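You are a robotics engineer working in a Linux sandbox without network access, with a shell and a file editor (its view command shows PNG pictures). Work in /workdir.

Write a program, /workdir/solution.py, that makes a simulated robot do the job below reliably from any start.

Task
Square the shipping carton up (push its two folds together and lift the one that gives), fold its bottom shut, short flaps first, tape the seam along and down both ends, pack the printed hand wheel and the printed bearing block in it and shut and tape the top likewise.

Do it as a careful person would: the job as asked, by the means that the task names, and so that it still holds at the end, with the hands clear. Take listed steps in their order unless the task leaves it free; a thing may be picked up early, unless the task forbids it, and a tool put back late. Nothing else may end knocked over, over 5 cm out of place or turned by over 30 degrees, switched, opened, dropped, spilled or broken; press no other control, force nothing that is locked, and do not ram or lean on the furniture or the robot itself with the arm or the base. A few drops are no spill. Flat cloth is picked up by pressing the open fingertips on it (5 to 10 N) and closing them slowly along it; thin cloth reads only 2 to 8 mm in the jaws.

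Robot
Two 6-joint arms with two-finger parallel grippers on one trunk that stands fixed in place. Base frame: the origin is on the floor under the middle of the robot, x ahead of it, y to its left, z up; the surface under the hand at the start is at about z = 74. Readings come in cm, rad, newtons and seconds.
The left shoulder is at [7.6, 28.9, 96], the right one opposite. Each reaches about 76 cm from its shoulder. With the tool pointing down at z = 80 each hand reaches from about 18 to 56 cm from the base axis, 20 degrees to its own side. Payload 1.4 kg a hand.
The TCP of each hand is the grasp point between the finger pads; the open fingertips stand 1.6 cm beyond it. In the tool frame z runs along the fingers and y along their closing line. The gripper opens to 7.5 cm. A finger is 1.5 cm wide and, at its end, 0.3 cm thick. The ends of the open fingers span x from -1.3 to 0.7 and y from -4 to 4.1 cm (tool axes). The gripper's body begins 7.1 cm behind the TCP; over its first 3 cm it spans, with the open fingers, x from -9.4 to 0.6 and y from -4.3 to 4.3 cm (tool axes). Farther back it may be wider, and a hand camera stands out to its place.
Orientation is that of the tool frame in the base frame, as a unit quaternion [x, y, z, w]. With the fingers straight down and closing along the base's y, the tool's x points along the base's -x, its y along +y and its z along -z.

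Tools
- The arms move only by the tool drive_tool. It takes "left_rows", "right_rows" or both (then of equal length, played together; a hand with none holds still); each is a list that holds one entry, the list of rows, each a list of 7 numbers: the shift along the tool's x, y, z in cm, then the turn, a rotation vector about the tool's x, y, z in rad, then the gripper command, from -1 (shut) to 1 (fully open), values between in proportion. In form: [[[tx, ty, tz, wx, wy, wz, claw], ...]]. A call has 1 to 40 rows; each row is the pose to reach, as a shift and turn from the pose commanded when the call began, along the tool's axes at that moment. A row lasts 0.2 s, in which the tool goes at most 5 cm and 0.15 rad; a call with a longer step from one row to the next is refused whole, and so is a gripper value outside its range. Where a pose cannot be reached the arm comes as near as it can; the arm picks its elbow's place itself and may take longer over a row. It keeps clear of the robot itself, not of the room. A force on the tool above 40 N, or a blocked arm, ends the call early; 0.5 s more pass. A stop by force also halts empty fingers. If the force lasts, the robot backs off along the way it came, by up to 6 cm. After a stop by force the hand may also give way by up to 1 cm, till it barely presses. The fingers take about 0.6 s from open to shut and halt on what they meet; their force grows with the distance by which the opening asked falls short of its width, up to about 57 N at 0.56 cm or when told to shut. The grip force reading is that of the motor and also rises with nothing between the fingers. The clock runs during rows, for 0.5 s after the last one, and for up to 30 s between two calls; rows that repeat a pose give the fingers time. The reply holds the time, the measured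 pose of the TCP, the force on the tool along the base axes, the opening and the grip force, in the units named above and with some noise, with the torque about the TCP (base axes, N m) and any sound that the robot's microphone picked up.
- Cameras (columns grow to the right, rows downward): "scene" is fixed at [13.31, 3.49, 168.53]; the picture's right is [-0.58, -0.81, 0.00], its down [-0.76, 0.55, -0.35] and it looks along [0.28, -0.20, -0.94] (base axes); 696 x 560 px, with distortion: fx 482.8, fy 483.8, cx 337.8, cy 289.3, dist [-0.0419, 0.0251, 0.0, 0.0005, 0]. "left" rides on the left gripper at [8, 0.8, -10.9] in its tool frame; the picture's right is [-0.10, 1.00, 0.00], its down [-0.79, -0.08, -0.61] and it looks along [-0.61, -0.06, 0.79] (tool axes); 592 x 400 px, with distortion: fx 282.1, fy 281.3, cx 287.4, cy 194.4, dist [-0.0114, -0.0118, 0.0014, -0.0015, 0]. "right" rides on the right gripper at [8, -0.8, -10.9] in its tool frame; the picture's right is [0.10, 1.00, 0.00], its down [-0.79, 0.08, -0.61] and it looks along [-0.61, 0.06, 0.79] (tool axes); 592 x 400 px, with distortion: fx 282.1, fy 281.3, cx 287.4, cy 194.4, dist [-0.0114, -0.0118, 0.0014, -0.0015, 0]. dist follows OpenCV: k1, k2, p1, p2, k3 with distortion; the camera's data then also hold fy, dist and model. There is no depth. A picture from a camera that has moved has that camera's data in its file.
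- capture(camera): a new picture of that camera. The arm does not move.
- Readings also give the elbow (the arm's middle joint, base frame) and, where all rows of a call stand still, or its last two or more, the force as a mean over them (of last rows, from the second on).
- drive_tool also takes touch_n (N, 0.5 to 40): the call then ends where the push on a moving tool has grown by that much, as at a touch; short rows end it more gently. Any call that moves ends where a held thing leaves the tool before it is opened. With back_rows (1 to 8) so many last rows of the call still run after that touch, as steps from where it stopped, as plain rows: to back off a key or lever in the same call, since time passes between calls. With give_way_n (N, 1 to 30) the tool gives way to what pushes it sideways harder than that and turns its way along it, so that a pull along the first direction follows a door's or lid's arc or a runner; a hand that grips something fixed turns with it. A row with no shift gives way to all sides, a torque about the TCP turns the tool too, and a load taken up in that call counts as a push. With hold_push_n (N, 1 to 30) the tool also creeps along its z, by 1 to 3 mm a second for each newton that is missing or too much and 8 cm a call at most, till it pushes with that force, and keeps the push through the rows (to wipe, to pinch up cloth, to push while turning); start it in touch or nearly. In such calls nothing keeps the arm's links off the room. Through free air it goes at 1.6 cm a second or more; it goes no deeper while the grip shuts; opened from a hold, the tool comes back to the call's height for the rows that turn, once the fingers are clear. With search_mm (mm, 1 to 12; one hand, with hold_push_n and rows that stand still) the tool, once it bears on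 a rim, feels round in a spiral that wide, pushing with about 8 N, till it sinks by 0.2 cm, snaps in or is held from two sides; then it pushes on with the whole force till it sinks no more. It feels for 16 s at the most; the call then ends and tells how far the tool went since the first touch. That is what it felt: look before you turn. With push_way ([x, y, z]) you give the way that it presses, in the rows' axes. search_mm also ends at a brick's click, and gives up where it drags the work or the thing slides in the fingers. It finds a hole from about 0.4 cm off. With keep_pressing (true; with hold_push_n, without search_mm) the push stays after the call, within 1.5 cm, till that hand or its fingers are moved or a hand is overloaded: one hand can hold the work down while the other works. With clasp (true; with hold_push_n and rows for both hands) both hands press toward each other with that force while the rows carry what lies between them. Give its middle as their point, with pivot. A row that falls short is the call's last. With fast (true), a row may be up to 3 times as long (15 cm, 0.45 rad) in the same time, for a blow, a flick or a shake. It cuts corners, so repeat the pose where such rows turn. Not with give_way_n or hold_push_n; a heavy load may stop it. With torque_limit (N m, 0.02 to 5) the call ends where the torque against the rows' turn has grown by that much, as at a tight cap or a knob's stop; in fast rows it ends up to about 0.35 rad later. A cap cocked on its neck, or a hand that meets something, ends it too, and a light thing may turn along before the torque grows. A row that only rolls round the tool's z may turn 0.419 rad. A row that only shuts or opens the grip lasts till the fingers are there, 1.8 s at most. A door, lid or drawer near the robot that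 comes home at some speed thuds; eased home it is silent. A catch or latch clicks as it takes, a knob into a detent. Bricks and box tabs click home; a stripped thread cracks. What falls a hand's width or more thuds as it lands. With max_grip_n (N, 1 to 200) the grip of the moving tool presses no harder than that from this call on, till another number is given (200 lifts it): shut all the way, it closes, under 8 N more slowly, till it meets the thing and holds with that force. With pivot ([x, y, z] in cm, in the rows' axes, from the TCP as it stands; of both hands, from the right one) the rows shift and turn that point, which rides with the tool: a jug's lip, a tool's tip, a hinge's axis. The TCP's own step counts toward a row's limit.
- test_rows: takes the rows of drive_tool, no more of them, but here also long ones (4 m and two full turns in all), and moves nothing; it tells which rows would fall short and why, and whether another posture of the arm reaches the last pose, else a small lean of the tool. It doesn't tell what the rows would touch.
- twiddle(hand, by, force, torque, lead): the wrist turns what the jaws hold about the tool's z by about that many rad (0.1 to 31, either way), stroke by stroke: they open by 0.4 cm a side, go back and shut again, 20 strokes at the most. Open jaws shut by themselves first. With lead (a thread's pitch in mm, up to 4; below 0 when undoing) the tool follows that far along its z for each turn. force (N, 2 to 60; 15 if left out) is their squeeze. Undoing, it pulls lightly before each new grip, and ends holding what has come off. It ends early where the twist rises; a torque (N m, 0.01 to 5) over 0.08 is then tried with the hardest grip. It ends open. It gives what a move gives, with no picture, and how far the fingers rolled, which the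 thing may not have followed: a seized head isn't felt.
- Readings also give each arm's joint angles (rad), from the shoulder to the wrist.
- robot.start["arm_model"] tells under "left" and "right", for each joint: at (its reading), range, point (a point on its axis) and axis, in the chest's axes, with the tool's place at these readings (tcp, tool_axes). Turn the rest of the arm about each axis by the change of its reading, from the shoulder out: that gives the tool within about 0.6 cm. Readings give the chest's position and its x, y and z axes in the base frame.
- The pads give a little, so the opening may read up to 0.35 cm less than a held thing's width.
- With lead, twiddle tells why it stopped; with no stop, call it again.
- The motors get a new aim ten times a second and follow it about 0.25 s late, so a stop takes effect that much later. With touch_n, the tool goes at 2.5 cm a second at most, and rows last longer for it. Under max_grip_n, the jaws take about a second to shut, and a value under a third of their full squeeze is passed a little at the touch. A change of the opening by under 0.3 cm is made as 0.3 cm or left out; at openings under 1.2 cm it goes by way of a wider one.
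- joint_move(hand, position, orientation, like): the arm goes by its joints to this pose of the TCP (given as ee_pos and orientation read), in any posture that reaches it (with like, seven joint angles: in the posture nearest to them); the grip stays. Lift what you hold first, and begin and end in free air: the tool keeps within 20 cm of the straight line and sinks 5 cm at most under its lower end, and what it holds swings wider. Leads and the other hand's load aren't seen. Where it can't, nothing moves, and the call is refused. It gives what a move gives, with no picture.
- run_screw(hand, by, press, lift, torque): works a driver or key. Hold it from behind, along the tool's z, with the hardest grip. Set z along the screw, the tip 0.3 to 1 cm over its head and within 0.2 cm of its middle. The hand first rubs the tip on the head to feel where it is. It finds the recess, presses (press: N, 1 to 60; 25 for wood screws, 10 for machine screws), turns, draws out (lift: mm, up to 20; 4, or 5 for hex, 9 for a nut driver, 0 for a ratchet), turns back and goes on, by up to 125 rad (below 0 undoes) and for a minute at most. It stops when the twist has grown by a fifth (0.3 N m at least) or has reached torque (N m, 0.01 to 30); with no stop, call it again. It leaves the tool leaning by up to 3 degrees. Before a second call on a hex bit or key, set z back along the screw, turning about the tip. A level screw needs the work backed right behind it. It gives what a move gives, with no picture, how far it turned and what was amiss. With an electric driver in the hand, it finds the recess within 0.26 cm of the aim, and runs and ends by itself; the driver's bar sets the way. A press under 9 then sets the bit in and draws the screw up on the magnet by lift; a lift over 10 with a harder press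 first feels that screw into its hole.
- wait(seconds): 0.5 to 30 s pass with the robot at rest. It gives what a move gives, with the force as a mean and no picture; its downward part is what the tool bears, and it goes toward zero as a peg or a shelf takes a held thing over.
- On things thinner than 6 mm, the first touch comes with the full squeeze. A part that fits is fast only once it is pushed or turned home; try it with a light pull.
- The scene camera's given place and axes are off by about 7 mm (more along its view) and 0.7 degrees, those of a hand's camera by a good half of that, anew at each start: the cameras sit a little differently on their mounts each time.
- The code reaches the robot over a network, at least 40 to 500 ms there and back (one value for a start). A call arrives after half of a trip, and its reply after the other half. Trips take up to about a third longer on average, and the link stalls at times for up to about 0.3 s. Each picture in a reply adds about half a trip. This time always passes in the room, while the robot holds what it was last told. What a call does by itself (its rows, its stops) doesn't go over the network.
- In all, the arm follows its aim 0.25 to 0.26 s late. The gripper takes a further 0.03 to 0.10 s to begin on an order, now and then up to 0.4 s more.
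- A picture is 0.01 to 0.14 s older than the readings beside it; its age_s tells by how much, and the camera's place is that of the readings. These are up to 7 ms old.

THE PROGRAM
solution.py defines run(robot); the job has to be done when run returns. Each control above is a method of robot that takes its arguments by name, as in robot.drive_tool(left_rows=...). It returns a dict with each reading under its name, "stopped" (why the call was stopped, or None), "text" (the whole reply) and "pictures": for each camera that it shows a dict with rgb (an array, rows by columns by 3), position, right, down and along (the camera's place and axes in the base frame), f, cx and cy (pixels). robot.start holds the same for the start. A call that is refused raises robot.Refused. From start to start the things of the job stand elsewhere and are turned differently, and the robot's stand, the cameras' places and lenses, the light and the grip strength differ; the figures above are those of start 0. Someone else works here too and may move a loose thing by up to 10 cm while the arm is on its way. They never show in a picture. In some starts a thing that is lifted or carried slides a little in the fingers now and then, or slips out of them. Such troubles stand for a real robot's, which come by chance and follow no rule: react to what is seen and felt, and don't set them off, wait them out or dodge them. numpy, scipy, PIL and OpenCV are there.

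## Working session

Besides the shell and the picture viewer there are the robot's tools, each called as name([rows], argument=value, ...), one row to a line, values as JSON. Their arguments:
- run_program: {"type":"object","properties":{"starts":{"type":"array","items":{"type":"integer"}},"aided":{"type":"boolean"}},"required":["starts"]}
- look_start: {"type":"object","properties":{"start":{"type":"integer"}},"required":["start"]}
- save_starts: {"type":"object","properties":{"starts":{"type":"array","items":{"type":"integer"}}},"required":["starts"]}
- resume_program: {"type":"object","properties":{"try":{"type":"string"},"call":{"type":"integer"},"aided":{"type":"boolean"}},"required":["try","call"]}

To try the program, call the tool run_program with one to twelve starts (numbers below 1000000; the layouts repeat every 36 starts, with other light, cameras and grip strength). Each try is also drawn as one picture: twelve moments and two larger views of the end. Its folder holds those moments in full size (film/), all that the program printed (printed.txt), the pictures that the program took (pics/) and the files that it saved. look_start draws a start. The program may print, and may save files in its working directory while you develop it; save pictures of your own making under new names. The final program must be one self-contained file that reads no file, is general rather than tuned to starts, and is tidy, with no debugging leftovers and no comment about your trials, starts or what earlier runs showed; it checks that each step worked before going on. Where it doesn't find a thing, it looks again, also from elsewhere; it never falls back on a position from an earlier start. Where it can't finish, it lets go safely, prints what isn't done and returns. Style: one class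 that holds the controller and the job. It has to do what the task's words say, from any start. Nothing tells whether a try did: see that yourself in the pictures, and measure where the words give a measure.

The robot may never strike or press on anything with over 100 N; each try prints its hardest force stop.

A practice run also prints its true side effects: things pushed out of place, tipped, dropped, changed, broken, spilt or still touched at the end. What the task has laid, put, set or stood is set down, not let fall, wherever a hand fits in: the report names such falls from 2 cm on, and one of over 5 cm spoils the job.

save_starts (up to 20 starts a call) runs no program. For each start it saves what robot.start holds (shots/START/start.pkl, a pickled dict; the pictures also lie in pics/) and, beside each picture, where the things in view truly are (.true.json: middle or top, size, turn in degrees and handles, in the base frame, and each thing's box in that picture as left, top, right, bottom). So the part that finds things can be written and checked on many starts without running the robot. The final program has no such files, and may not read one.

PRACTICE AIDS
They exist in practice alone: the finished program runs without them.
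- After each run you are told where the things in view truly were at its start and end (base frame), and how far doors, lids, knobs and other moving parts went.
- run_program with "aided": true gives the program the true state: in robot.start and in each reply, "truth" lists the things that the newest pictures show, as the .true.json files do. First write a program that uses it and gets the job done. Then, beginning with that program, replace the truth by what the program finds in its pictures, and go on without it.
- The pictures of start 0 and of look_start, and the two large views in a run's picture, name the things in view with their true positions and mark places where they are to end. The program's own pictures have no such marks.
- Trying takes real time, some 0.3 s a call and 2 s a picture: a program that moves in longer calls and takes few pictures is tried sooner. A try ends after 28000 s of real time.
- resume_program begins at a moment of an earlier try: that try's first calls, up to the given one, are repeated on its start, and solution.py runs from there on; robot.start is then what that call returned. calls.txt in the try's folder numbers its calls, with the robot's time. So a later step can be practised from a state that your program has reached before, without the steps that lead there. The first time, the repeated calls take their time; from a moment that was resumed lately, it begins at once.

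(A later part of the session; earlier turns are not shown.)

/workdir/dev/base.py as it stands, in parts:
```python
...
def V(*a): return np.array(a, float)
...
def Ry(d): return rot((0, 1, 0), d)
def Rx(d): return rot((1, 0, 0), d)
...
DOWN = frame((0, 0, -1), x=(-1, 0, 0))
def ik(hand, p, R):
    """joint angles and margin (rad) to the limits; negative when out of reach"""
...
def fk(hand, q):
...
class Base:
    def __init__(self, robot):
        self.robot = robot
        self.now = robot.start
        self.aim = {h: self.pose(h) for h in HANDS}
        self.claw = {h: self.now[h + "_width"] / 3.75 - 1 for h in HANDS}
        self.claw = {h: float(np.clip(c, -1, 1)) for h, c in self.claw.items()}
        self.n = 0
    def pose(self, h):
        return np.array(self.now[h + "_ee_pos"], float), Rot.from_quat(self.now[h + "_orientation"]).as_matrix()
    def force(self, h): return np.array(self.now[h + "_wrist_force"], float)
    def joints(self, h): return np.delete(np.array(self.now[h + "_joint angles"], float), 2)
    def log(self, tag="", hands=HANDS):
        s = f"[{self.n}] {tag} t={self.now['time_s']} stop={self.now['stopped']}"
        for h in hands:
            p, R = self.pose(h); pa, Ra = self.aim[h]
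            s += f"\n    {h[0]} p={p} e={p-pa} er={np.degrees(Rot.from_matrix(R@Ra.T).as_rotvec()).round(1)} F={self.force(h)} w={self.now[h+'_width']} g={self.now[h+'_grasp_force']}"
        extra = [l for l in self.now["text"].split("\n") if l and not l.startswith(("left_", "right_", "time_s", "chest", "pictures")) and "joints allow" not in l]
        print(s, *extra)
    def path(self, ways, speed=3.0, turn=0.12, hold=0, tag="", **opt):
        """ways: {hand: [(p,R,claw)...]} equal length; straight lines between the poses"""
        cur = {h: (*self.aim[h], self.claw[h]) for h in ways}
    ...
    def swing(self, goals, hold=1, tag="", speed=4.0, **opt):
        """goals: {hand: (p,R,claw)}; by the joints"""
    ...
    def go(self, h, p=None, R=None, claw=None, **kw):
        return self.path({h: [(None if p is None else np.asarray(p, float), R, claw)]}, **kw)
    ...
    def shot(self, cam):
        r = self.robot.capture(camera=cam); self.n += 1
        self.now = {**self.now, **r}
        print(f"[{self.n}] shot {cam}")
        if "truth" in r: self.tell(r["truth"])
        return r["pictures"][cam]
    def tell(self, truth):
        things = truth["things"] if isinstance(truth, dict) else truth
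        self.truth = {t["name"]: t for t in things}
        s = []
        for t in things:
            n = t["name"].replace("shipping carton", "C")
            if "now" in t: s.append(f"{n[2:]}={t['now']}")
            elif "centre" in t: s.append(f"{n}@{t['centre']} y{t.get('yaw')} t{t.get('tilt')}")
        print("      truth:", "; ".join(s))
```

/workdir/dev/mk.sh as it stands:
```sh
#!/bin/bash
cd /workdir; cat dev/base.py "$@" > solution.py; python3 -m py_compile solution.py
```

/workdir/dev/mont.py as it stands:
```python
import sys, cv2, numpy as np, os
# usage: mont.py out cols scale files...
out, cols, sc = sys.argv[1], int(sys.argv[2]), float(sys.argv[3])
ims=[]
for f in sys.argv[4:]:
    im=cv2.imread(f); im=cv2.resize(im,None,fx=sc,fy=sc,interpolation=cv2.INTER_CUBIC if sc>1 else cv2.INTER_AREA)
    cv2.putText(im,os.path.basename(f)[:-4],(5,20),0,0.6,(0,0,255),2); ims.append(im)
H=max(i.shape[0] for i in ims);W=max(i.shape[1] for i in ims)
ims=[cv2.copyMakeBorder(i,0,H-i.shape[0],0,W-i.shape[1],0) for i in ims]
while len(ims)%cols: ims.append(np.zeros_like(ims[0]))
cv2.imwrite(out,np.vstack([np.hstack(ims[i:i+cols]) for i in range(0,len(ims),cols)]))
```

View /tmp/a.png

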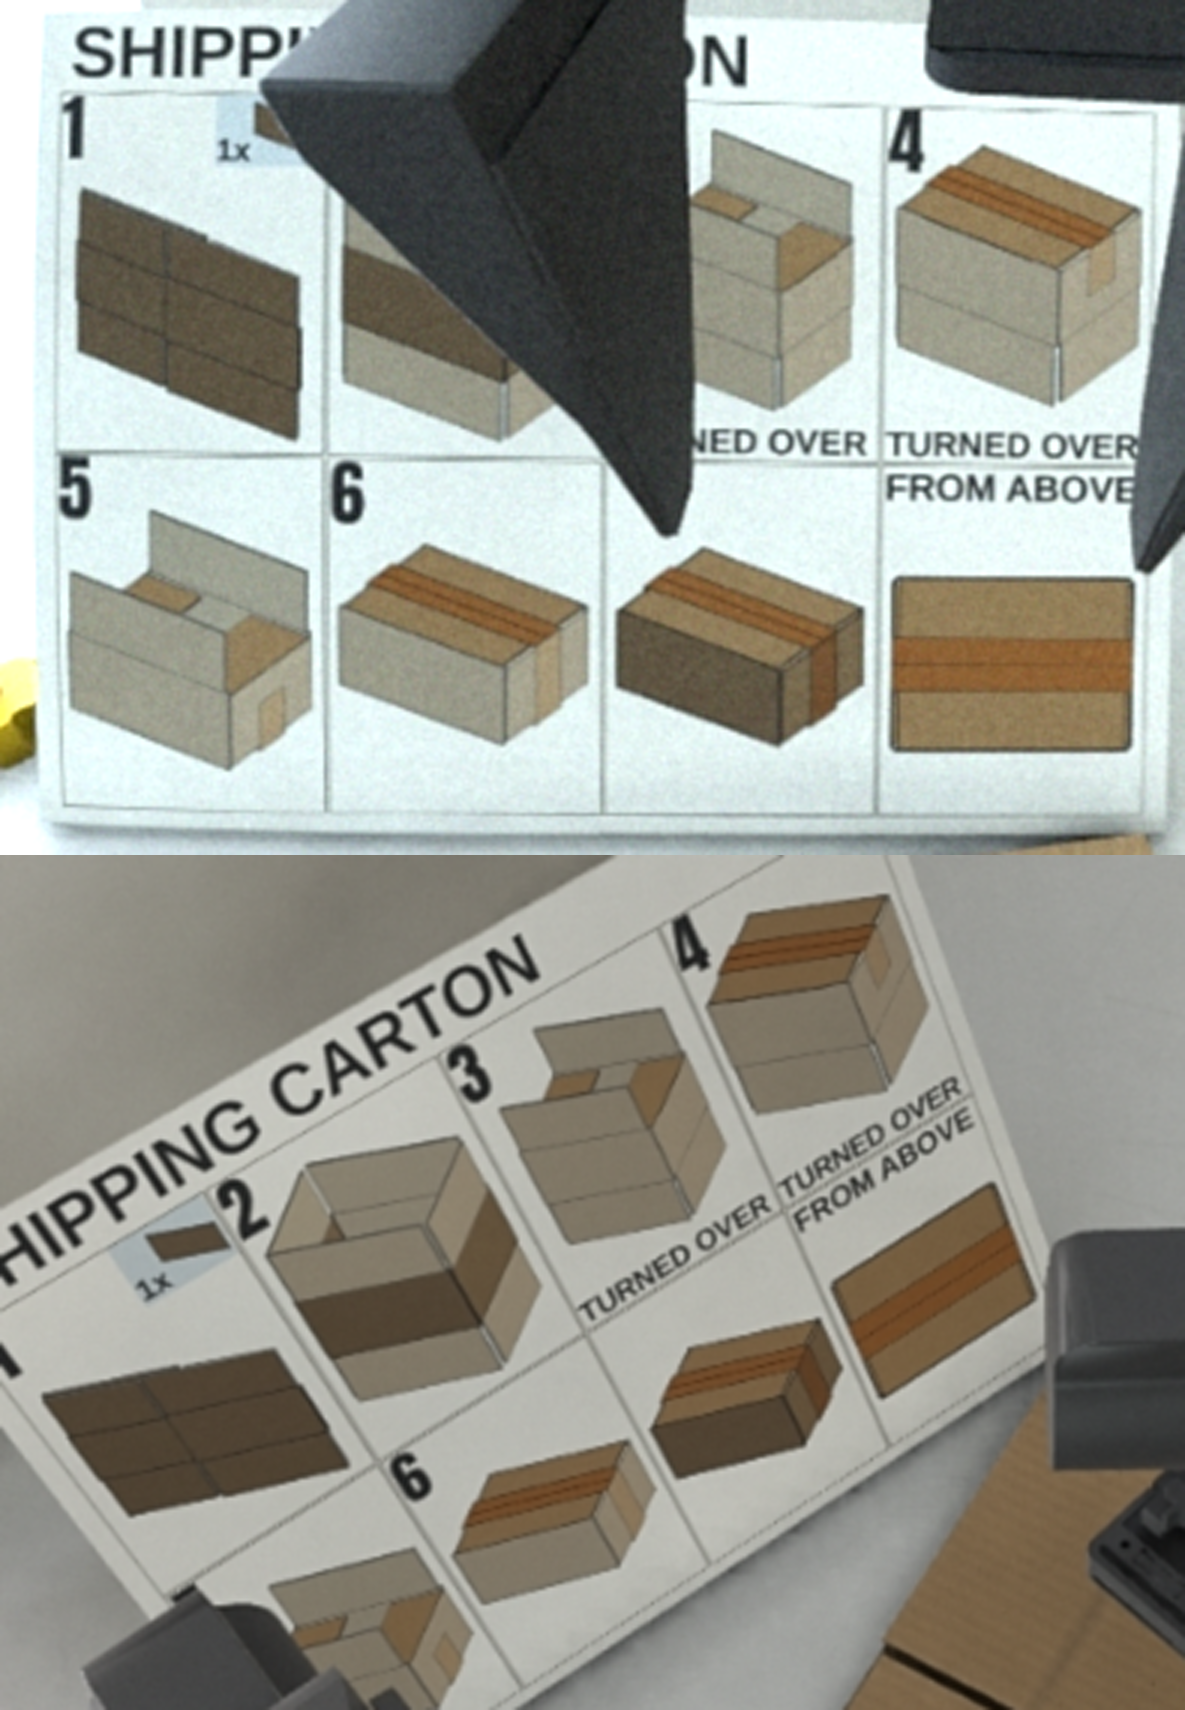

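View /tmp/b.png

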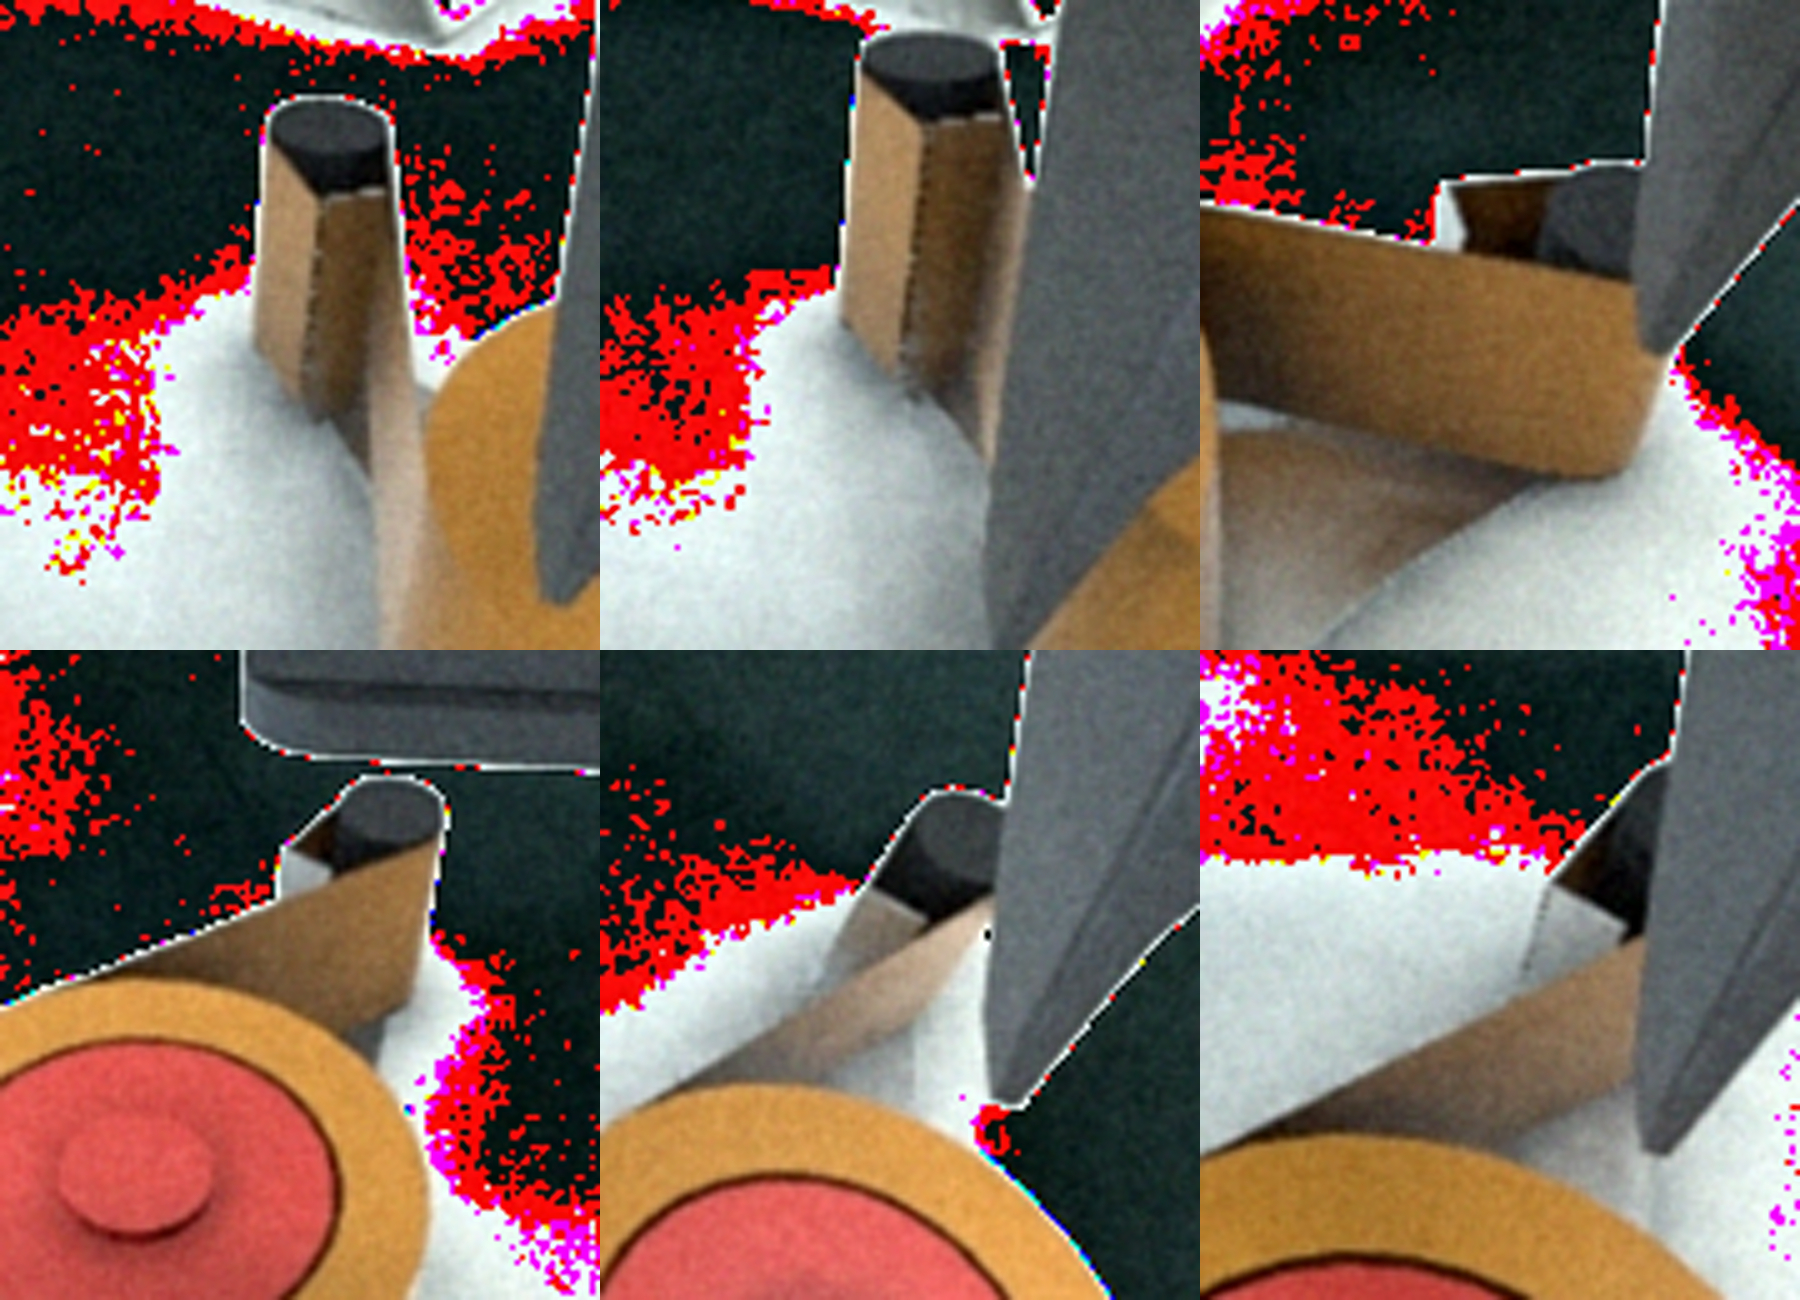

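```bash
cd /workdir; cat >> dev/base.py <<'E'
TIP = V(-0.3, 0, 1.6)
def at(tip, R, claw=None, off=TIP): return (np.asarray(tip, float) - R @ off, R, claw)
E
cat > dev/e2.py <<'E'
def run(robot):
    b = Base(robot)
    b.swing({"left": (V(30,45,96), DOWN), "right": (V(30,-55,96), DOWN)})
    b.shot("scene")
    cx, yl = 43.2, 5.0
    RL = Rx(-35) @ DOWN @ np.eye(3); RR = Rx(35) @ DOWN
    RL = Rx(-35) @ Ry(-15) @ DOWN; RR = Rx(35) @ Ry(-15) @ DOWN
    print(RL[:,2], RR[:,2])
    b.swing({"left": at(V(cx,yl+1.5,86),RL,-1), "right": at(V(cx,yl-37.5,86),RR,-1)})
    b.path({"left": [at(V(cx,yl+1.5,76),RL)], "right": [at(V(cx,yl-37.5,76),RR)]},hold=1)
    b.go("left", *at(V(cx,yl+1.5,72.5),RL), speed=0.3, touch_n=4)
    zl = (b.pose("left")[0]+RL@TIP)[2]
    print(b.now["text"])
    b.go("right", *at(V(cx,yl-37.5,72.5),RR), speed=0.3, touch_n=4)
    zr = (b.pose("right")[0]+RR@TIP)[2]
    print(zl, zr)
    b.path({"left": [at(V(cx,yl+1.5,zl+.3),RL),at(V(cx,yl+0.3,zl+.3),RL)], "right": [at(V(cx,yl-37.5,zr+.3),RR),at(V(cx,yl-36.3,zr+.3),RR)]},hold=1,speed=0.5)
    b.shot("scene"); b.shot("right")
    for dy, dz in [(0.5,0),(1,0),(1.5,0.3),(1.8,1),(2,2),(2.3,3.5),(2.6,5)]:
        b.go("right", *at(V(cx,yl-36.3+dy,zr+.3+dz),RR), speed=0.4, hold=1)
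        b.log("", ["left"])
        b.tell(b.now["truth"])
    b.shot("scene")
E
dev/mk.sh dev/e2.py
```

```text
(no output)
```

run_program(starts=[27], aided=true)

```text
start 27: the program ran to its end; ended at 23 s after 17 calls; force stops 0; side effects: post carton is still touched; post carton right is still touched; post carton back is still touched; post carton left is still touched; picture: runs/006_start27/film.png
truly, at the start (base frame, cm): shipping carton middle [43.2, -5.5, 74.2], turned -90.0 degrees; printed hand wheel middle [33.0, 9.2, 75.5], turned 38.0 degrees; shipping carton inside top [39.0, -5.5, 81.8], turned -90.0 degrees; printed bearing block middle [57.3, 16.7, 75.7], turned 49.0 degrees; shipping carton back bottom flap middle [34.6, -20.5, 75.1], turned to 0.0 degrees (shut 90.0, open 0.0); shipping carton front bottom flap middle [34.6, -5.5, 74.2], turned to 0.0 degrees (shut 90.0, open 0.0); shipping carton left bottom flap middle [35.0, -2.5, 74.8], turned to 0.0 degrees (shut 90.0, open 0.0); shipping carton back wall middle [43.2, -20.5, 75.1], turned to 178.0 degrees (shut 90.0, open 0.0); shipping carton left wall middle [43.2, -2.5, 74.8], turned to 2.0 degrees (shut 90.0, open 0.0); shipping carton back top flap middle [51.8, -20.5, 75.1], turned to 0.0 degrees (shut 90.0, open 0.0); shipping carton front top flap middle [51.8, -5.5, 74.2], turned to 0.0 degrees (shut 90.0, open 0.0); shipping carton left top flap middle [51.4, -2.5, 74.8], turned to 0.0 degrees (shut 90.0, open 0.0); red tape gun middle [46.6, -44.1, 76.9], turned 10.0 degrees
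truly, at the end (base frame, cm): shipping carton middle [43.3, -4.8, 75.4], turned -89.0 degrees; printed hand wheel middle [33.0, 9.2, 75.5], turned 38.0 degrees; shipping carton inside top [39.0, -3.9, 83.1], turned -89.0 degrees; printed bearing block middle [57.3, 16.7, 75.7], turned 49.0 degrees; shipping carton left wall middle [43.2, -1.7, 75.7], turned to 2.0 degrees (shut 90.0, open 0.0); shipping carton right wall middle [43.6, -22.6, 77.9], turned to 2.0 degrees (shut 90.0, open 0.0); shipping carton left bottom flap middle [35.0, -1.8, 75.7], turned to 0.0 degrees (shut 90.0, open 0.0); shipping carton right bottom flap middle [35.3, -22.8, 77.9], turned to -0.0 degrees (shut 90.0, open 0.0); shipping carton back wall middle [43.5, -19.5, 78.2], turned to 178.0 degrees (shut 90.0, open 0.0); shipping carton left top flap middle [51.4, -1.5, 75.7], turned to 0.0 degrees (shut 90.0, open 0.0); shipping carton front bottom flap middle [34.6, -4.9, 75.4], turned to 0.0 degrees (shut 90.0, open 0.0); shipping carton back bottom flap middle [34.9, -19.7, 78.2], turned to 0.0 degrees (shut 90.0, open 0.0); red tape gun middle [46.6, -44.1, 76.9], turned 10.0 degrees; shipping carton front top flap middle [51.9, -4.6, 75.4], turned to 0.0 degrees (shut 90.0, open 0.0); shipping carton back top flap middle [52.2, -19.4, 78.2], turned to 0.0 degrees (shut 90.0, open 0.0); stepper driver middle [52.7, -64.5, 75.1], turned 100.0 degrees
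truly, parts that move: shipping carton back bottom flap turns from 90 (shut) to 0 (open) degrees: 0 at the start, 0 to 0 on the way, 0 at the end; shipping carton front bottom flap turns from 90 (shut) to 0 (open) degrees: 0 at the start, 0 to 0 on the way, 0 at the end; shipping carton left bottom flap turns from 90 (shut) to 0 (open) degrees: 0 at the start, 0 to 0 on the way, 0 at the end; shipping carton back wall turns from 90 (shut) to 0 (open) degrees: 178 at the start, 178 to 178 on the way, 178 at the end; shipping carton left wall turns from 90 (shut) to 0 (open) degrees: 2 at the start, 2 to 2 on the way, 2 at the end; shipping carton back top flap turns from 90 (shut) to 0 (open) degrees: 0 at the start, 0 to 0 on the way, 0 at the end; shipping carton front top flap turns from 90 (shut) to 0 (open) degrees: 0 at the start, 0 to 0 on the way, 0 at the end; shipping carton left top flap turns from 90 (shut) to 0 (open) degrees: 0 at the start, 0 to 0 on the way, 0 at the end
1] y100.0 t0
[14]  t=19.9 stop=None
    r p=[ 42.84 -31.41  77.57] e=[ 0.34 -1.27 -0.77] er=[-3.8 -1.4  0.2] F=[ 1.3 -5.3 -1.1] w=0.0 g=44.2
[14]  t=19.9 stop=None
    l p=[42.6   6.61 76.04] e=[ 0.1   0.47 -0.16] er=[ 1.2 -0.3  0.6] F=[-0.4  4.   3. ] w=0.0 g=44.6
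      truth: C@[43.2, -5.1, 74.6] y-89.0 t2; printed hand wheel@[33.0, 9.2, 75.5] y38.0 t0; printed bearing block@[57.3, 16.7, 75.7] y49.0 t0; left wall=2.0; right wall=2.0; right bottom flap=-0.0; left bottom flap=0.0; back wall=178.0; left top flap=0.0; red tape gun@[46.6, -44.1, 76.9] y10.0 t0; back bottom flap=0.0; front bottom flap=0.0; front top flap=0.0; back top flap=0.0; stepper driver@[52.7, -64.5, 75.1] y100.0 t0
[15]  t=21.5 stop=None
    r p=[ 42.86 -31.04  79.22] e=[ 0.36 -1.2  -0.62] er=[-3.7 -1.3  0.1] F=[ 0.2 -4.8 -1.3] w=0.0 g=44.8
[15]  t=21.5 stop=None
    l p=[42.52  6.82 75.89] e=[ 0.02  0.68 -0.31] er=[ 1.9 -0.2  0.9] F=[-0.9  3.3  1.8] w=0.0 g=45.0
      truth: C@[43.2, -4.8, 75.0] y-89.0 t5; printed hand wheel@[33.0, 9.2, 75.5] y38.0 t0; printed bearing block@[57.3, 16.7, 75.7] y49.0 t0; left wall=2.0; right wall=2.0; left bottom flap=0.0; right bottom flap=-0.0; back wall=178.0; left top flap=0.0; red tape gun@[46.6, -44.1, 76.9] y10.0 t0; front bottom flap=0.0; back bottom flap=0.0; front top flap=0.0; back top flap=0.0; stepper driver@[52.7, -64.5, 75.1] y100.0 t0
[16]  t=23.1 stop=None
    r p=[ 42.91 -30.83  80.64] e=[ 0.41 -1.29 -0.7 ] er=[-4.1 -1.4  0.1] F=[ 0.2 -5.2 -1.9] w=0.0 g=44.9
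[16]  t=23.1 stop=None
    l p=[42.52  6.82 75.89] e=[ 0.02  0.68 -0.31] er=[ 1.9 -0.2  0.9] F=[-1.2  4.2  2.3] w=0.0 g=44.0
      truth: C@[43.3, -4.8, 75.4] y-89.0 t7; printed hand wheel@[33.0, 9.2, 75.5] y38.0 t0; printed bearing block@[57.3, 16.7, 75.7] y49.0 t0; left wall=2.0; right wall=2.0; left bottom flap=0.0; right bottom flap=-0.0; back wall=178.0; left top flap=0.0; front bottom flap=0.0; back bottom flap=0.0; red tape gun@[46.6, -44.1, 76.9] y10.0 t0; front top flap=0.0; back top flap=0.0; stepper driver@[52.7, -64.5, 75.1] y100.0 t0
[17] shot scene
      truth: C@[43.3, -4.8, 75.4] y-89.0 t7; printed hand wheel@[33.0, 9.2, 75.5] y38.0 t0; printed bearing block@[57.3, 16.7, 75.7] y49.0 t0; left wall=2.0; right wall=2.0; left bottom flap=0.0; right bottom flap=-0.0; back wall=178.0; left top flap=0.0; front bottom flap=0.0; back bottom flap=0.0; red tape gun@[46.6, -44.1, 76.9] y10.0 t0; front top flap=0.0; back top flap=0.0; stepper driver@[52.7, -64.5, 75.1] y100.0 t0
```

```bash
cd /workdir; grep -v -e truth -e '^left_' -e '^right_' -e chest runs/006_start27/printed.txt | cut -c1-300 | head -60; python3 dev/mont.py /tmp/a.png 2 1.0 $(ls runs/006_start27/pics/*.png | tail -n 3)
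```

```text
[1]  t=3.2 stop=None
    l p=[29.99 44.96 96.  ] e=[-0.01 -0.04  0.  ] er=[-0.1  0.3 -0.1] F=[2.4 2.1 0.7] w=7.5 g=0.1
    r p=[ 29.92 -55.01  96.05] e=[-0.08 -0.01  0.05] er=[-0.2  0.2 -0.1] F=[-1.9  0.8 -0.3] w=7.5 g=0.0
[2] shot scene
[ 0.26 -0.55 -0.79] [ 0.26  0.55 -0.79]
[3]  t=6.5 stop=None
    l p=[42.43  7.33 87.24] e=[-0.07 -0.01  0.04] er=[-0.1 -0.3 -0.3] F=[ 1.7 -0.9  0.2] w=0.0 g=44.2
    r p=[ 42.41 -33.34  87.24] e=[-0.09  0.    0.04] er=[-0.4  0.   0.1] F=[0.2 0.5 1.2] w=0.0 g=44.6
[4]  t=8.1 stop=None
    l p=[42.37  7.28 77.22] e=[-0.13 -0.06  0.02] er=[-0.1 -0.2 -0.1] F=[ 0.1 -0.3  0.9] w=0.0 g=44.9
    r p=[ 42.4  -33.34  77.29] e=[-0.1   0.    0.09] er=[-0.5  0.   0.1] F=[0.  0.6 1. ] w=0.0 g=44.6
[5]  t=10.1 stop=stopped in row 7 (left hand): the force on the tool changed by as much as was asked; the commanded pose now lies on the row's line, as far along as the tool got
    l p=[42.36  7.25 75.9 ] e=[-0.14 -0.09  2.2 ] er=[-0.4 -0.1 -0.3] F=[ 1.2 -0.8  1. ] w=0.0 g=43.9 stopped in row 7 (left hand): the force on the tool changed by as much as was asked; the commanded pose now lies on the row's line, as far along as the tool got
time_s: 10.1
left joints allow a turn about the tool's z of: [2.618, -1.396]
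stopped in row 7 (left hand): the force on the tool changed by as much as was asked; the commanded pose now lies on the row's line, as far along as the tool got
[6]  t=11.9 stop=stopped in row 7 (right hand): the force on the tool changed by as much as was asked; the commanded pose now lies on the row's line, as far along as the tool got
    r p=[ 42.43 -33.23  76.04] e=[-0.07  0.11  2.34] er=[-0.1 -0.   0.3] F=[ 0.1 -1.1  0.3] w=0.0 g=44.4 stopped in row 7 (right hand): the force on the tool changed by as much as was asked; the commanded pose now lies on the row's line, as far along as the tool got
74.69761946059104 74.83761946059104
[7]  t=13.6 stop=None
    l p=[42.5   6.26 76.3 ] e=[0.   0.12 0.1 ] er=[-0.1 -0.3 -0.1] F=[-1.9  1.7  1.6] w=0.0 g=44.6
    r p=[ 42.45 -32.35  76.27] e=[-0.05 -0.21 -0.07] er=[-0.4 -0.1  0.1] F=[ 4.1 -3.5 -0.7] w=0.0 g=44.6
[8] shot scene
[9] shot right
[10]  t=15.0 stop=None
    r p=[ 42.52 -32.07  76.06] e=[ 0.02 -0.43 -0.28] er=[-1.  -0.2  0.1] F=[ 1.6 -2.7 -0.7] w=0.0 g=44.5
[10]  t=15.0 stop=None
    l p=[42.55  6.34 76.2 ] e=[0.05 0.2  0.  ] er=[ 0.3 -0.4  0.1] F=[-1.9  2.4  1. ] w=0.0 g=44.5
[11]  t=16.2 stop=None
    r p=[ 42.68 -31.86  76.02] e=[ 0.18 -0.72 -0.32] er=[-1.8 -0.4 -0.1] F=[ 1.  -4.8  1. ] w=0.0 g=43.9
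[11]  t=16.2 stop=None
    l p=[42.58  6.42 76.17] e=[ 0.08  0.28 -0.03] er=[ 0.5 -0.4  0.3] F=[-1.8  2.6  2.5] w=0.0 g=44.2
[12]  t=17.4 stop=None
    r p=[ 42.81 -31.58  76.17] e=[ 0.31 -0.94 -0.47] er=[-2.7 -0.9 -0. ] F=[ 1.5 -5.1  0.3] w=0.0 g=44.7
[12]  t=17.4 stop=None
    l p=[42.57  6.55 76.07] e=[ 0.07  0.41 -0.13] er=[ 1.1 -0.3  0.6] F=[-1.3  3.5  1.4] w=0.0 g=44.9
[13]  t=18.5 stop=None
    r p=[ 42.83 -31.52  76.7 ] e=[ 0.33 -1.18 -0.64] er=[-3.3 -1.2  0.1] F=[ 0.8 -5.4 -0.9] w=0.0 g=44.1
[13]  t=18.5 stop=None
    l p=[42.58  6.58 76.06] e=[ 0.08  0.44 -0.14] er=[ 1.1 -0.3  0.6] F=[-1.1  3.7  1.9] w=0.0 g=44.6
[14]  t=19.9 stop=None
    r p=[ 42.84 -31.41  77.57] e=[ 0.34 -1.27 -0.77] er=[-3.8 -1.4  0.2] F=[ 1.3 -5.3 -1.1] w=0.0 g=44.2
[14]  t=19.9 stop=None
    l p=[42.6   6.61 76.04] e=[ 0.1   0.47 -0.16] er=[ 1.2 -0.3  0.6] F=[-0.4  4.   3. ] w=0.0 g=44.6
[15]  t=21.5 stop=None
    r p=[ 42.86 -31.04  79.22] e=[ 0.36 -1.2  -0.62] er=[-3.7 -1.3  0.1] F=[ 0.2 -4.8 -1.3] w=0.0 g=44.8
[15]  t=21.5 stop=None
    l p=[42.52  6.82 75.89] e=[ 0.02  0.68 -0.31] er=[ 1.9 -0.2  0.9] F=[-0.9  3.3  1.8] w=0.0 g=45.0
[16]  t=23.1 stop=None
    r p=[ 42.91 -30.83  80.64] e=[ 0.41 -1.29 -0.7 ] er=[-4.1 -1.4  0.1] F=[ 0.2 -5.2 -1.9] w=0.0 g=44.9
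[16]  t=23.1 stop=None
    l p=[42.52  6.82 75.89] e=[ 0.02  0.68 -0.31] er=[ 1.9 -0.2  0.9] F=[-1.2  4.2  2.3] w=0.0 g=44.0
[17] shot scene
```

View /tmp/a.png

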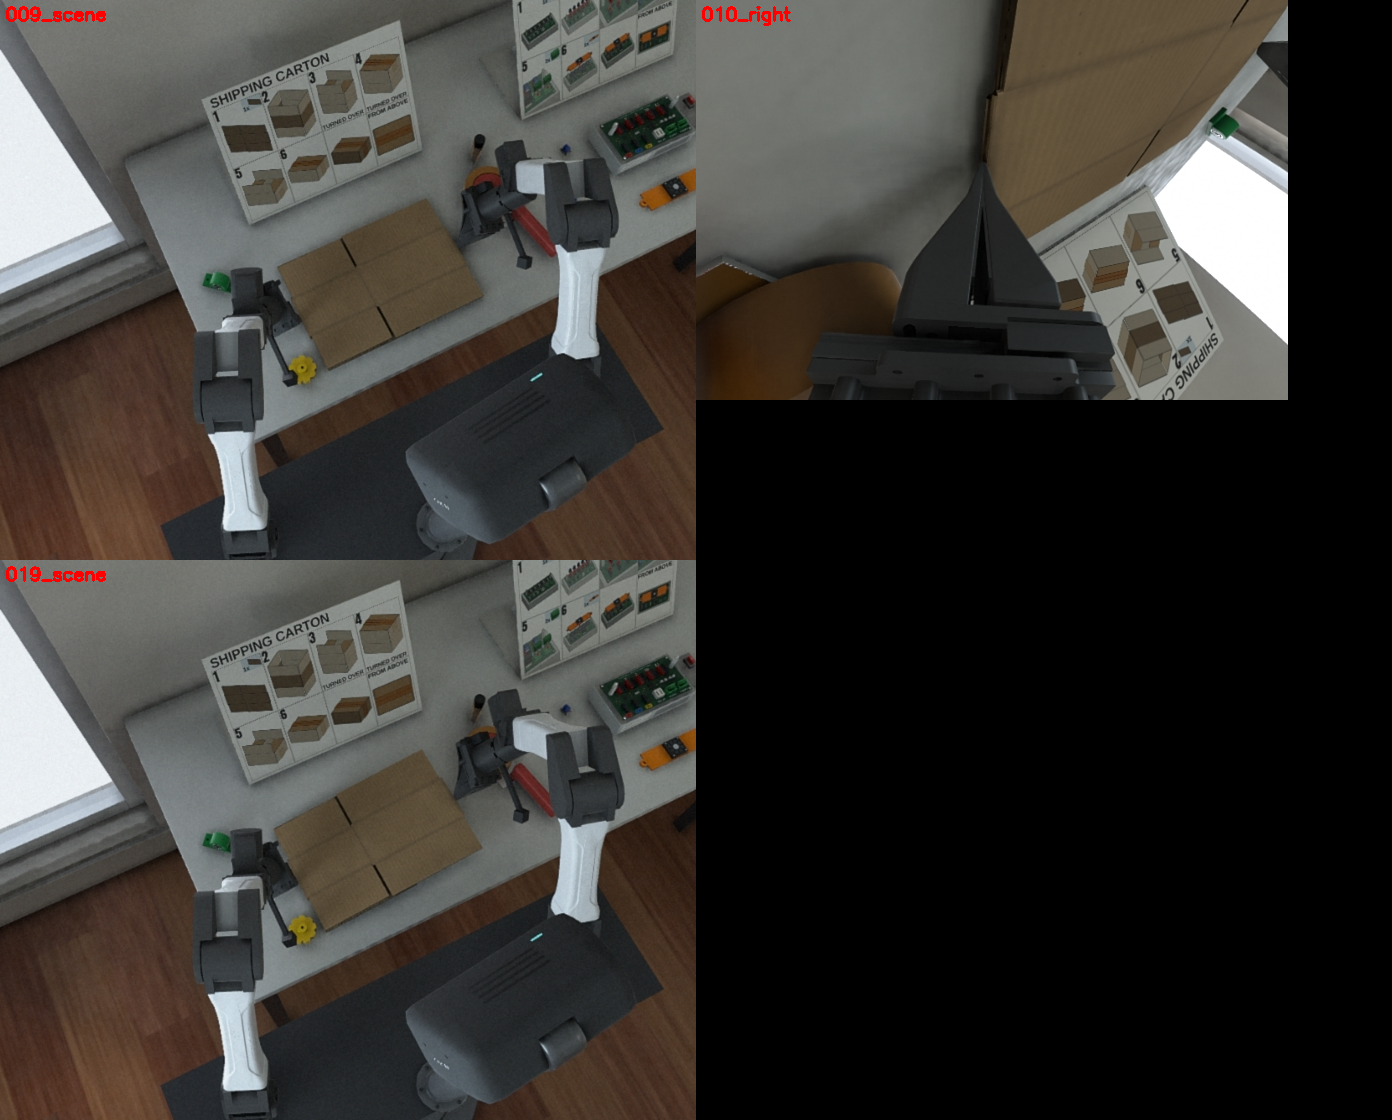

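```bash
cd /workdir; python3 - <<'E'
s=open('dev/base.py').read()
s=s.replace('''        extra = [l for l in self.now["text"].split("\\n") if l and not''','''            open("stiff.txt","a").write(" ".join(map(str,[h,int(bool(self.now["stopped"])),*ik(h,pa,Ra)[0],*self.joints(h),*self.force(h),*self.now[h+"_ft_torque"]]))+"\\n")
        extra = [l for l in self.now["text"].split("\\n") if l and l != self.now["stopped"] and not''')
s=s.replace('''            elif "centre" in t: s.append''','''            elif "centre" in t and (n == "C" or "gun" in n or "printed" in n and self.parts): s.append''')
s=s.replace('''if "now" in t: s.append(f"{n[2:]}={t['now']}")''','''if "now" in t: s.append("".join(w[0] for w in n[2:].split()) .replace("w","W").replace("bf","_b").replace("tf","_t")+f"={t['now']:.0f}")''')
s=s.replace('''print("      truth:", "; ".join(s))''','''print("      truth:", " ".join(sorted(s,key=lambda x:(x[0]!="C","@" in x, x[1:3]))))''')
s=s.replace("        self.n = 0\n","        self.n = 0; self.parts = False\n")
s=s.replace("""stop={self.now['stopped']}\"""","""{'STOP '+self.now['stopped'][:110] if self.now['stopped'] else ''}\"""")
s=s.replace('''        print(s, *extra)
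''','''        print(s, *extra)
        if "truth" in self.now: self.tell(self.now["truth"])
''')
s=s.replace('''        if "truth" in r: self.tell(r["truth"])\n''','')
open('dev/base.py','w').write(s)
E
cat > dev/e2b.py <<'E'
def run(robot):
    b = Base(robot)
    cx, yl = 43.2, 5.0
    RL = Rx(-35) @ Ry(-15) @ DOWN; RR = Rx(35) @ Ry(-15) @ DOWN
    pl, pr = b.pose("left")[0], b.pose("right")[0]
    for k in range(1,8):
        b.path({"left":[(pl+V(0,-.9,.3)*k, Rx(-2.6*k)@RL, -1)],"right":[(pr+V(0,.9,.3)*k, Rx(2.6*k)@RR, -1)]}, speed=0.4, hold=2)
    b.shot("scene"); b.shot("right"); b.shot("left")
E
dev/mk.sh dev/e2b.py
```

```text
(no output)
```

resume_program(try="runs/006_start27", call=9, aided=true)

```text
start 27: the program ran to its end; ended at 28 s after 10 calls; force stops 3, the hardest at 49 N; side effects: post carton is still touched; post carton right is still touched; picture: runs/007_start27/film.png
truly, at the start (base frame, cm): shipping carton middle [43.2, -5.5, 74.2], turned -90.0 degrees; printed hand wheel middle [33.0, 9.2, 75.5], turned 38.0 degrees; shipping carton inside top [39.0, -5.5, 81.8], turned -90.0 degrees; printed bearing block middle [57.3, 16.7, 75.7], turned 49.0 degrees; shipping carton back bottom flap middle [34.6, -20.5, 75.1], turned to 0.0 degrees (shut 90.0, open 0.0); shipping carton front bottom flap middle [34.6, -5.5, 74.2], turned to 0.0 degrees (shut 90.0, open 0.0); shipping carton left bottom flap middle [35.0, -2.5, 74.8], turned to 0.0 degrees (shut 90.0, open 0.0); shipping carton back wall middle [43.2, -20.5, 75.1], turned to 178.0 degrees (shut 90.0, open 0.0); shipping carton left wall middle [43.2, -2.5, 74.8], turned to 2.0 degrees (shut 90.0, open 0.0); shipping carton back top flap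 middle [51.8, -20.5, 75.1], turned to 0.0 degrees (shut 90.0, open 0.0); shipping carton front top flap middle [51.8, -5.5, 74.2], turned to 0.0 degrees (shut 90.0, open 0.0); shipping carton left top flap middle [51.4, -2.5, 74.8], turned to 0.0 degrees (shut 90.0, open 0.0); red tape gun middle [46.6, -44.1, 76.9], turned 10.0 degrees
truly, at the end (base frame, cm): shipping carton middle [43.7, -6.4, 74.2], turned -88.0 degrees; printed hand wheel middle [33.0, 9.2, 75.5], turned 38.0 degrees; shipping carton inside top [39.5, -6.5, 81.9], turned -88.0 degrees; printed bearing block middle [57.3, 16.7, 75.7], turned 49.0 degrees; shipping carton right wall middle [44.3, -24.4, 74.4], turned to 2.0 degrees (shut 90.0, open 0.0); shipping carton left wall middle [43.6, -3.4, 74.8], turned to 2.0 degrees (shut 90.0, open 0.0); shipping carton left top flap middle [51.8, -3.1, 74.8], turned to 0.0 degrees (shut 90.0, open 0.0); shipping carton back wall middle [44.2, -21.4, 75.1], turned to 178.0 degrees (shut 90.0, open 0.0); shipping carton right bottom flap middle [36.1, -24.7, 74.4], turned to -0.0 degrees (shut 90.0, open 0.0); red tape gun middle [46.7, -44.2, 76.9], turned 9.0 degrees; shipping carton left bottom flap middle [35.3, -3.7, 74.8], turned to 0.0 degrees (shut 90.0, open 0.0); shipping carton front top flap middle [52.3, -6.1, 74.2], turned to 0.0 degrees (shut 90.0, open 0.0); shipping carton back bottom flap middle [35.6, -21.7, 75.1], turned to 0.0 degrees (shut 90.0, open 0.0); shipping carton back top flap middle [52.9, -21.1, 75.1], turned to 0.0 degrees (shut 90.0, open 0.0); shipping carton front bottom flap middle [35.1, -6.7, 74.2], turned to 0.0 degrees (shut 90.0, open 0.0); stepper driver middle [52.7, -64.5, 75.1], turned 100.0 degrees
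truly, parts that move: shipping carton back bottom flap turns from 90 (shut) to 0 (open) degrees: 0 at the start, 0 to 0 on the way, 0 at the end; shipping carton front bottom flap turns from 90 (shut) to 0 (open) degrees: 0 at the start, 0 to 0 on the way, 0 at the end; shipping carton left bottom flap turns from 90 (shut) to 0 (open) degrees: 0 at the start, 0 to 0 on the way, 0 at the end; shipping carton back wall turns from 90 (shut) to 0 (open) degrees: 178 at the start, 178 to 178 on the way, 178 at the end; shipping carton left wall turns from 90 (shut) to 0 (open) degrees: 2 at the start, 2 to 2 on the way, 2 at the end; shipping carton back top flap turns from 90 (shut) to 0 (open) degrees: 0 at the start, 0 to 0 on the way, 0 at the end; shipping carton front top flap turns from 90 (shut) to 0 (open) degrees: 0 at the start, 0 to 0 on the way, 0 at the end; shipping carton left top flap turns from 90 (shut) to 0 (open) degrees: 0 at the start, 0 to 0 on the way, 0 at the end
.0 g=44.0
      truth: C@[43.4, -5.7, 74.2] y-89.0 t0 lW=2 rW=2 bW=178 l_b=0 r_b=-0 b_b=0 f_b=0 l_t=0 f_t=0 b_t=0 red tape gun@[46.6, -44.1, 76.9] y10.0 t0
[3]  t=18.7 
    l p=[43.15  5.65 75.98] e=[ 0.65  2.1  -1.2 ] er=[ 6.3 -0.5  2.5] F=[ 0.3 16.3  9. ] w=0.0 g=45.2
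    r p=[ 43.02 -32.02  76.08] e=[ 0.58 -2.39 -1.05] er=[-7.8 -1.7  0.1] F=[ -0.2 -15.4   4.9] w=0.0 g=44.4
      truth: C@[43.4, -5.8, 74.2] y-89.0 t0 lW=2 rW=2 bW=178 r_b=-0 l_b=0 b_b=0 f_b=0 l_t=0 f_t=0 b_t=0 red tape gun@[46.6, -44.1, 76.9] y10.0 t0
[4]  t=20.3 
    l p=[43.77  5.52 75.92] e=[ 1.27  2.87 -1.56] er=[ 8.4 -1.7  3.8] F=[-0.7 21.6 14.4] w=0.0 g=44.7
    r p=[ 43.12 -31.9   76.05] e=[ 0.68 -3.17 -1.38] er=[-10.2  -1.7  -0.1] F=[ -2.5 -19.7   8.5] w=0.0 g=44.2
      truth: C@[43.4, -5.8, 74.2] y-89.0 t0 lW=2 rW=2 bW=178 r_b=-0 l_b=0 b_b=0 f_b=0 l_t=0 f_t=0 b_t=0 red tape gun@[46.6, -44.1, 76.9] y10.0 t0
[5]  t=21.7 STOP stopped in row 5 (left hand): the force on the tool passed its limit at 44 N (the readings are from after the 
    l p=[44.09  5.83 75.88] e=[ 1.59  4.08 -1.9 ] er=[11.4 -2.   5.3] F=[-0.6  3.7  4.4] w=0.0 g=44.4
    r p=[ 43.36 -32.57  75.79] e=[ 0.92 -4.74 -1.94] er=[-15.2  -2.4   0.2] F=[-1.7 -1.6  3. ] w=0.0 g=44.2 stops so far: 1, the hardest at 44 N
      truth: C@[43.4, -6.0, 74.2] y-89.0 t0 lW=2 rW=2 bW=178 r_b=-0 l_b=0 b_b=0 f_b=0 l_t=0 f_t=0 b_t=0 red tape gun@[46.6, -44.1, 76.9] y10.0 t0
[6]  t=24.7 STOP stopped in row 13 (left hand): the force on the tool passed its limit at 41 N (the readings are from after the
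    l p=[44.17  5.51 75.9 ] e=[ 1.67  4.66 -2.18] er=[13.  -1.9  5.9] F=[1.1 1.1 2.9] w=0.0 g=44.4
    r p=[ 44.02 -32.77  75.47] e=[ 1.58 -5.84 -2.56] er=[-18.7  -4.5  -0.5] F=[ 0.5 -4.8  5. ] w=0.0 g=44.7 stops so far: 2, the hardest at 44 N
      truth: C@[43.7, -6.4, 74.2] y-88.0 t0 rW=2 lW=2 bW=178 r_b=-0 l_b=0 b_b=0 f_b=0 l_t=0 f_t=0 b_t=0 red tape gun@[46.7, -44.2, 76.9] y9.0 t0
[7]  t=28.1 STOP stopped in row 14 (left hand): the force on the tool passed its limit at 49 N (the readings are from after the
    l p=[44.21  5.45 75.82] e=[ 1.71  5.5  -2.56] er=[14.5 -1.7  6.4] F=[-1.5  8.   7.2] w=0.0 g=44.6
    r p=[ 44.05 -32.8   75.44] e=[ 1.61 -6.77 -2.89] er=[-21.2  -4.7  -0.7] F=[-3.4 -4.2  5. ] w=0.0 g=44.7 stops so far: 3, the hardest at 49 N
      truth: C@[43.7, -6.4, 74.2] y-88.0 t0 rW=2 lW=2 bW=178 r_b=-0 l_b=0 b_b=0 f_b=0 l_t=0 f_t=0 b_t=0 red tape gun@[46.7, -44.2, 76.9] y9.0 t0
[8] shot scene
[9] shot right
[10] shot left
```

```bash
cd /workdir; ls runs/007_start27; cat >> dev/base.py <<'E'
def jac(h, q):
    p0, R0, _ = fk(h, q); J = np.zeros((6, 6))
    for i in range(6):
        d = q.copy(); d[i] += 1e-5; p, R, _ = fk(h, d)
        J[:3, i] = (p - p0) / 1e-3; J[3:, i] = Rot.from_matrix(R @ R0.T).as_rotvec() / 1e-5
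    return J
E
python3 - <<'E'
import sys; sys.path.insert(0,'/workdir/dev')
from base import *
import glob
f=glob.glob('/workdir/runs/007_start27/**/stiff.txt',recursive=True)+glob.glob('/workdir/stiff.txt'); print(f)
np.set_printoptions(precision=3)
for l in open(f[0]):
    w=l.split(); h=w[0]; a=np.array(w[2:],float)
    if w[1]=='1': continue
    dq=a[6:12]-a[:6]; tau=jac(h,a[6:12]).T@a[12:18]
    print(h[0],dq,tau,(tau/dq).round(0))
E
```

```text
calls.txt
film
film.png
pics
printed.txt
solution.py
stiff.txt
['/workdir/runs/007_start27/stiff.txt']
l [-0.003  0.003 -0.003  0.024  0.033 -0.014] [-1.316 -0.207  0.667  0.442  0.253 -0.147] [ 383.  -74. -221.   19.    8.   10.]
r [-0.001 -0.003 -0.002 -0.012  0.045 -0.008] [-2.085 -0.365 -0.523 -0.242  0.756 -0.176] [1636.  133.  278.   21.   17.   21.]
l [-0.009 -0.001 -0.005  0.051  0.064 -0.025] [-3.467 -1.719  0.428  0.566  0.547 -0.225] [ 369. 1367.  -88.   11.    9.    9.]
r [-0.007 -0.004 -0.002 -0.026  0.082 -0.02 ] [-3.142 -0.957 -0.739 -0.152  0.98  -0.228] [480. 222. 327.   6.  12.  11.]
l [-0.017 -0.004 -0.006  0.058  0.104 -0.04 ] [-6.095 -2.503  0.174  0.495  1.29  -0.407] [362. 667. -32.   9.  12.  10.]
r [-0.012 -0.008 -0.003 -0.033  0.119 -0.034] [-5.639 -2.55  -2.561 -0.873  1.7   -0.478] [ 453.  308. 1020.   26.   14.   14.]
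l [-0.023 -0.007 -0.005  0.065  0.147 -0.055] [-8.09  -4.26  -0.06   0.496  1.617 -0.432] [354. 629.  12.   8.  11.   8.]
r [-0.019 -0.012 -0.008 -0.031  0.158 -0.044] [-7.305 -3.614 -2.804 -0.64   2.02  -0.544] [385. 313. 364.  21.  13.  12.]
```

```bash
cd /workdir; cat >> dev/base.py <<'E'
STIFF = V(370, 400, 400, 11, 11, 11)
def lean(h, pose, F, T=(0, 0, 0)):
    """the command that makes the tool push with F at this pose"""
    q = ik(h, pose[0], pose[1])[0]
    dq = jac(h, q).T @ np.r_[F, T] / STIFF
    return (*fk(h, q + dq)[:2], *pose[2:])
E
cat > dev/e2b.py <<'E'
def run(robot):
    b = Base(robot)
    RL = Rx(-35) @ Ry(-15) @ DOWN; RR = Rx(35) @ Ry(-15) @ DOWN
    pl, pr = b.pose("left")[0], b.pose("right")[0]
    pl = pl + V(0,-.3,-.2); pr = pr + V(0,.3,-.2)
    for F, dz in [(6,0),(8,1),(8,2.5),(11,2.5),(14,2.5),(17,2.5),(20,2.5),(23,2.5)]:
        f = V(0,F,0)+V(0,0,-F*dz/36)
        b.path({"left":[lean("left",(pl,RL,-1),-f)],"right":[lean("right",(pr+V(0,0,dz),RR,-1),f)]}, speed=0.4, hold=2)
    b.shot("scene"); b.shot("right"); b.shot("left")
E
dev/mk.sh dev/e2b.py
```

```text
(no output)
```

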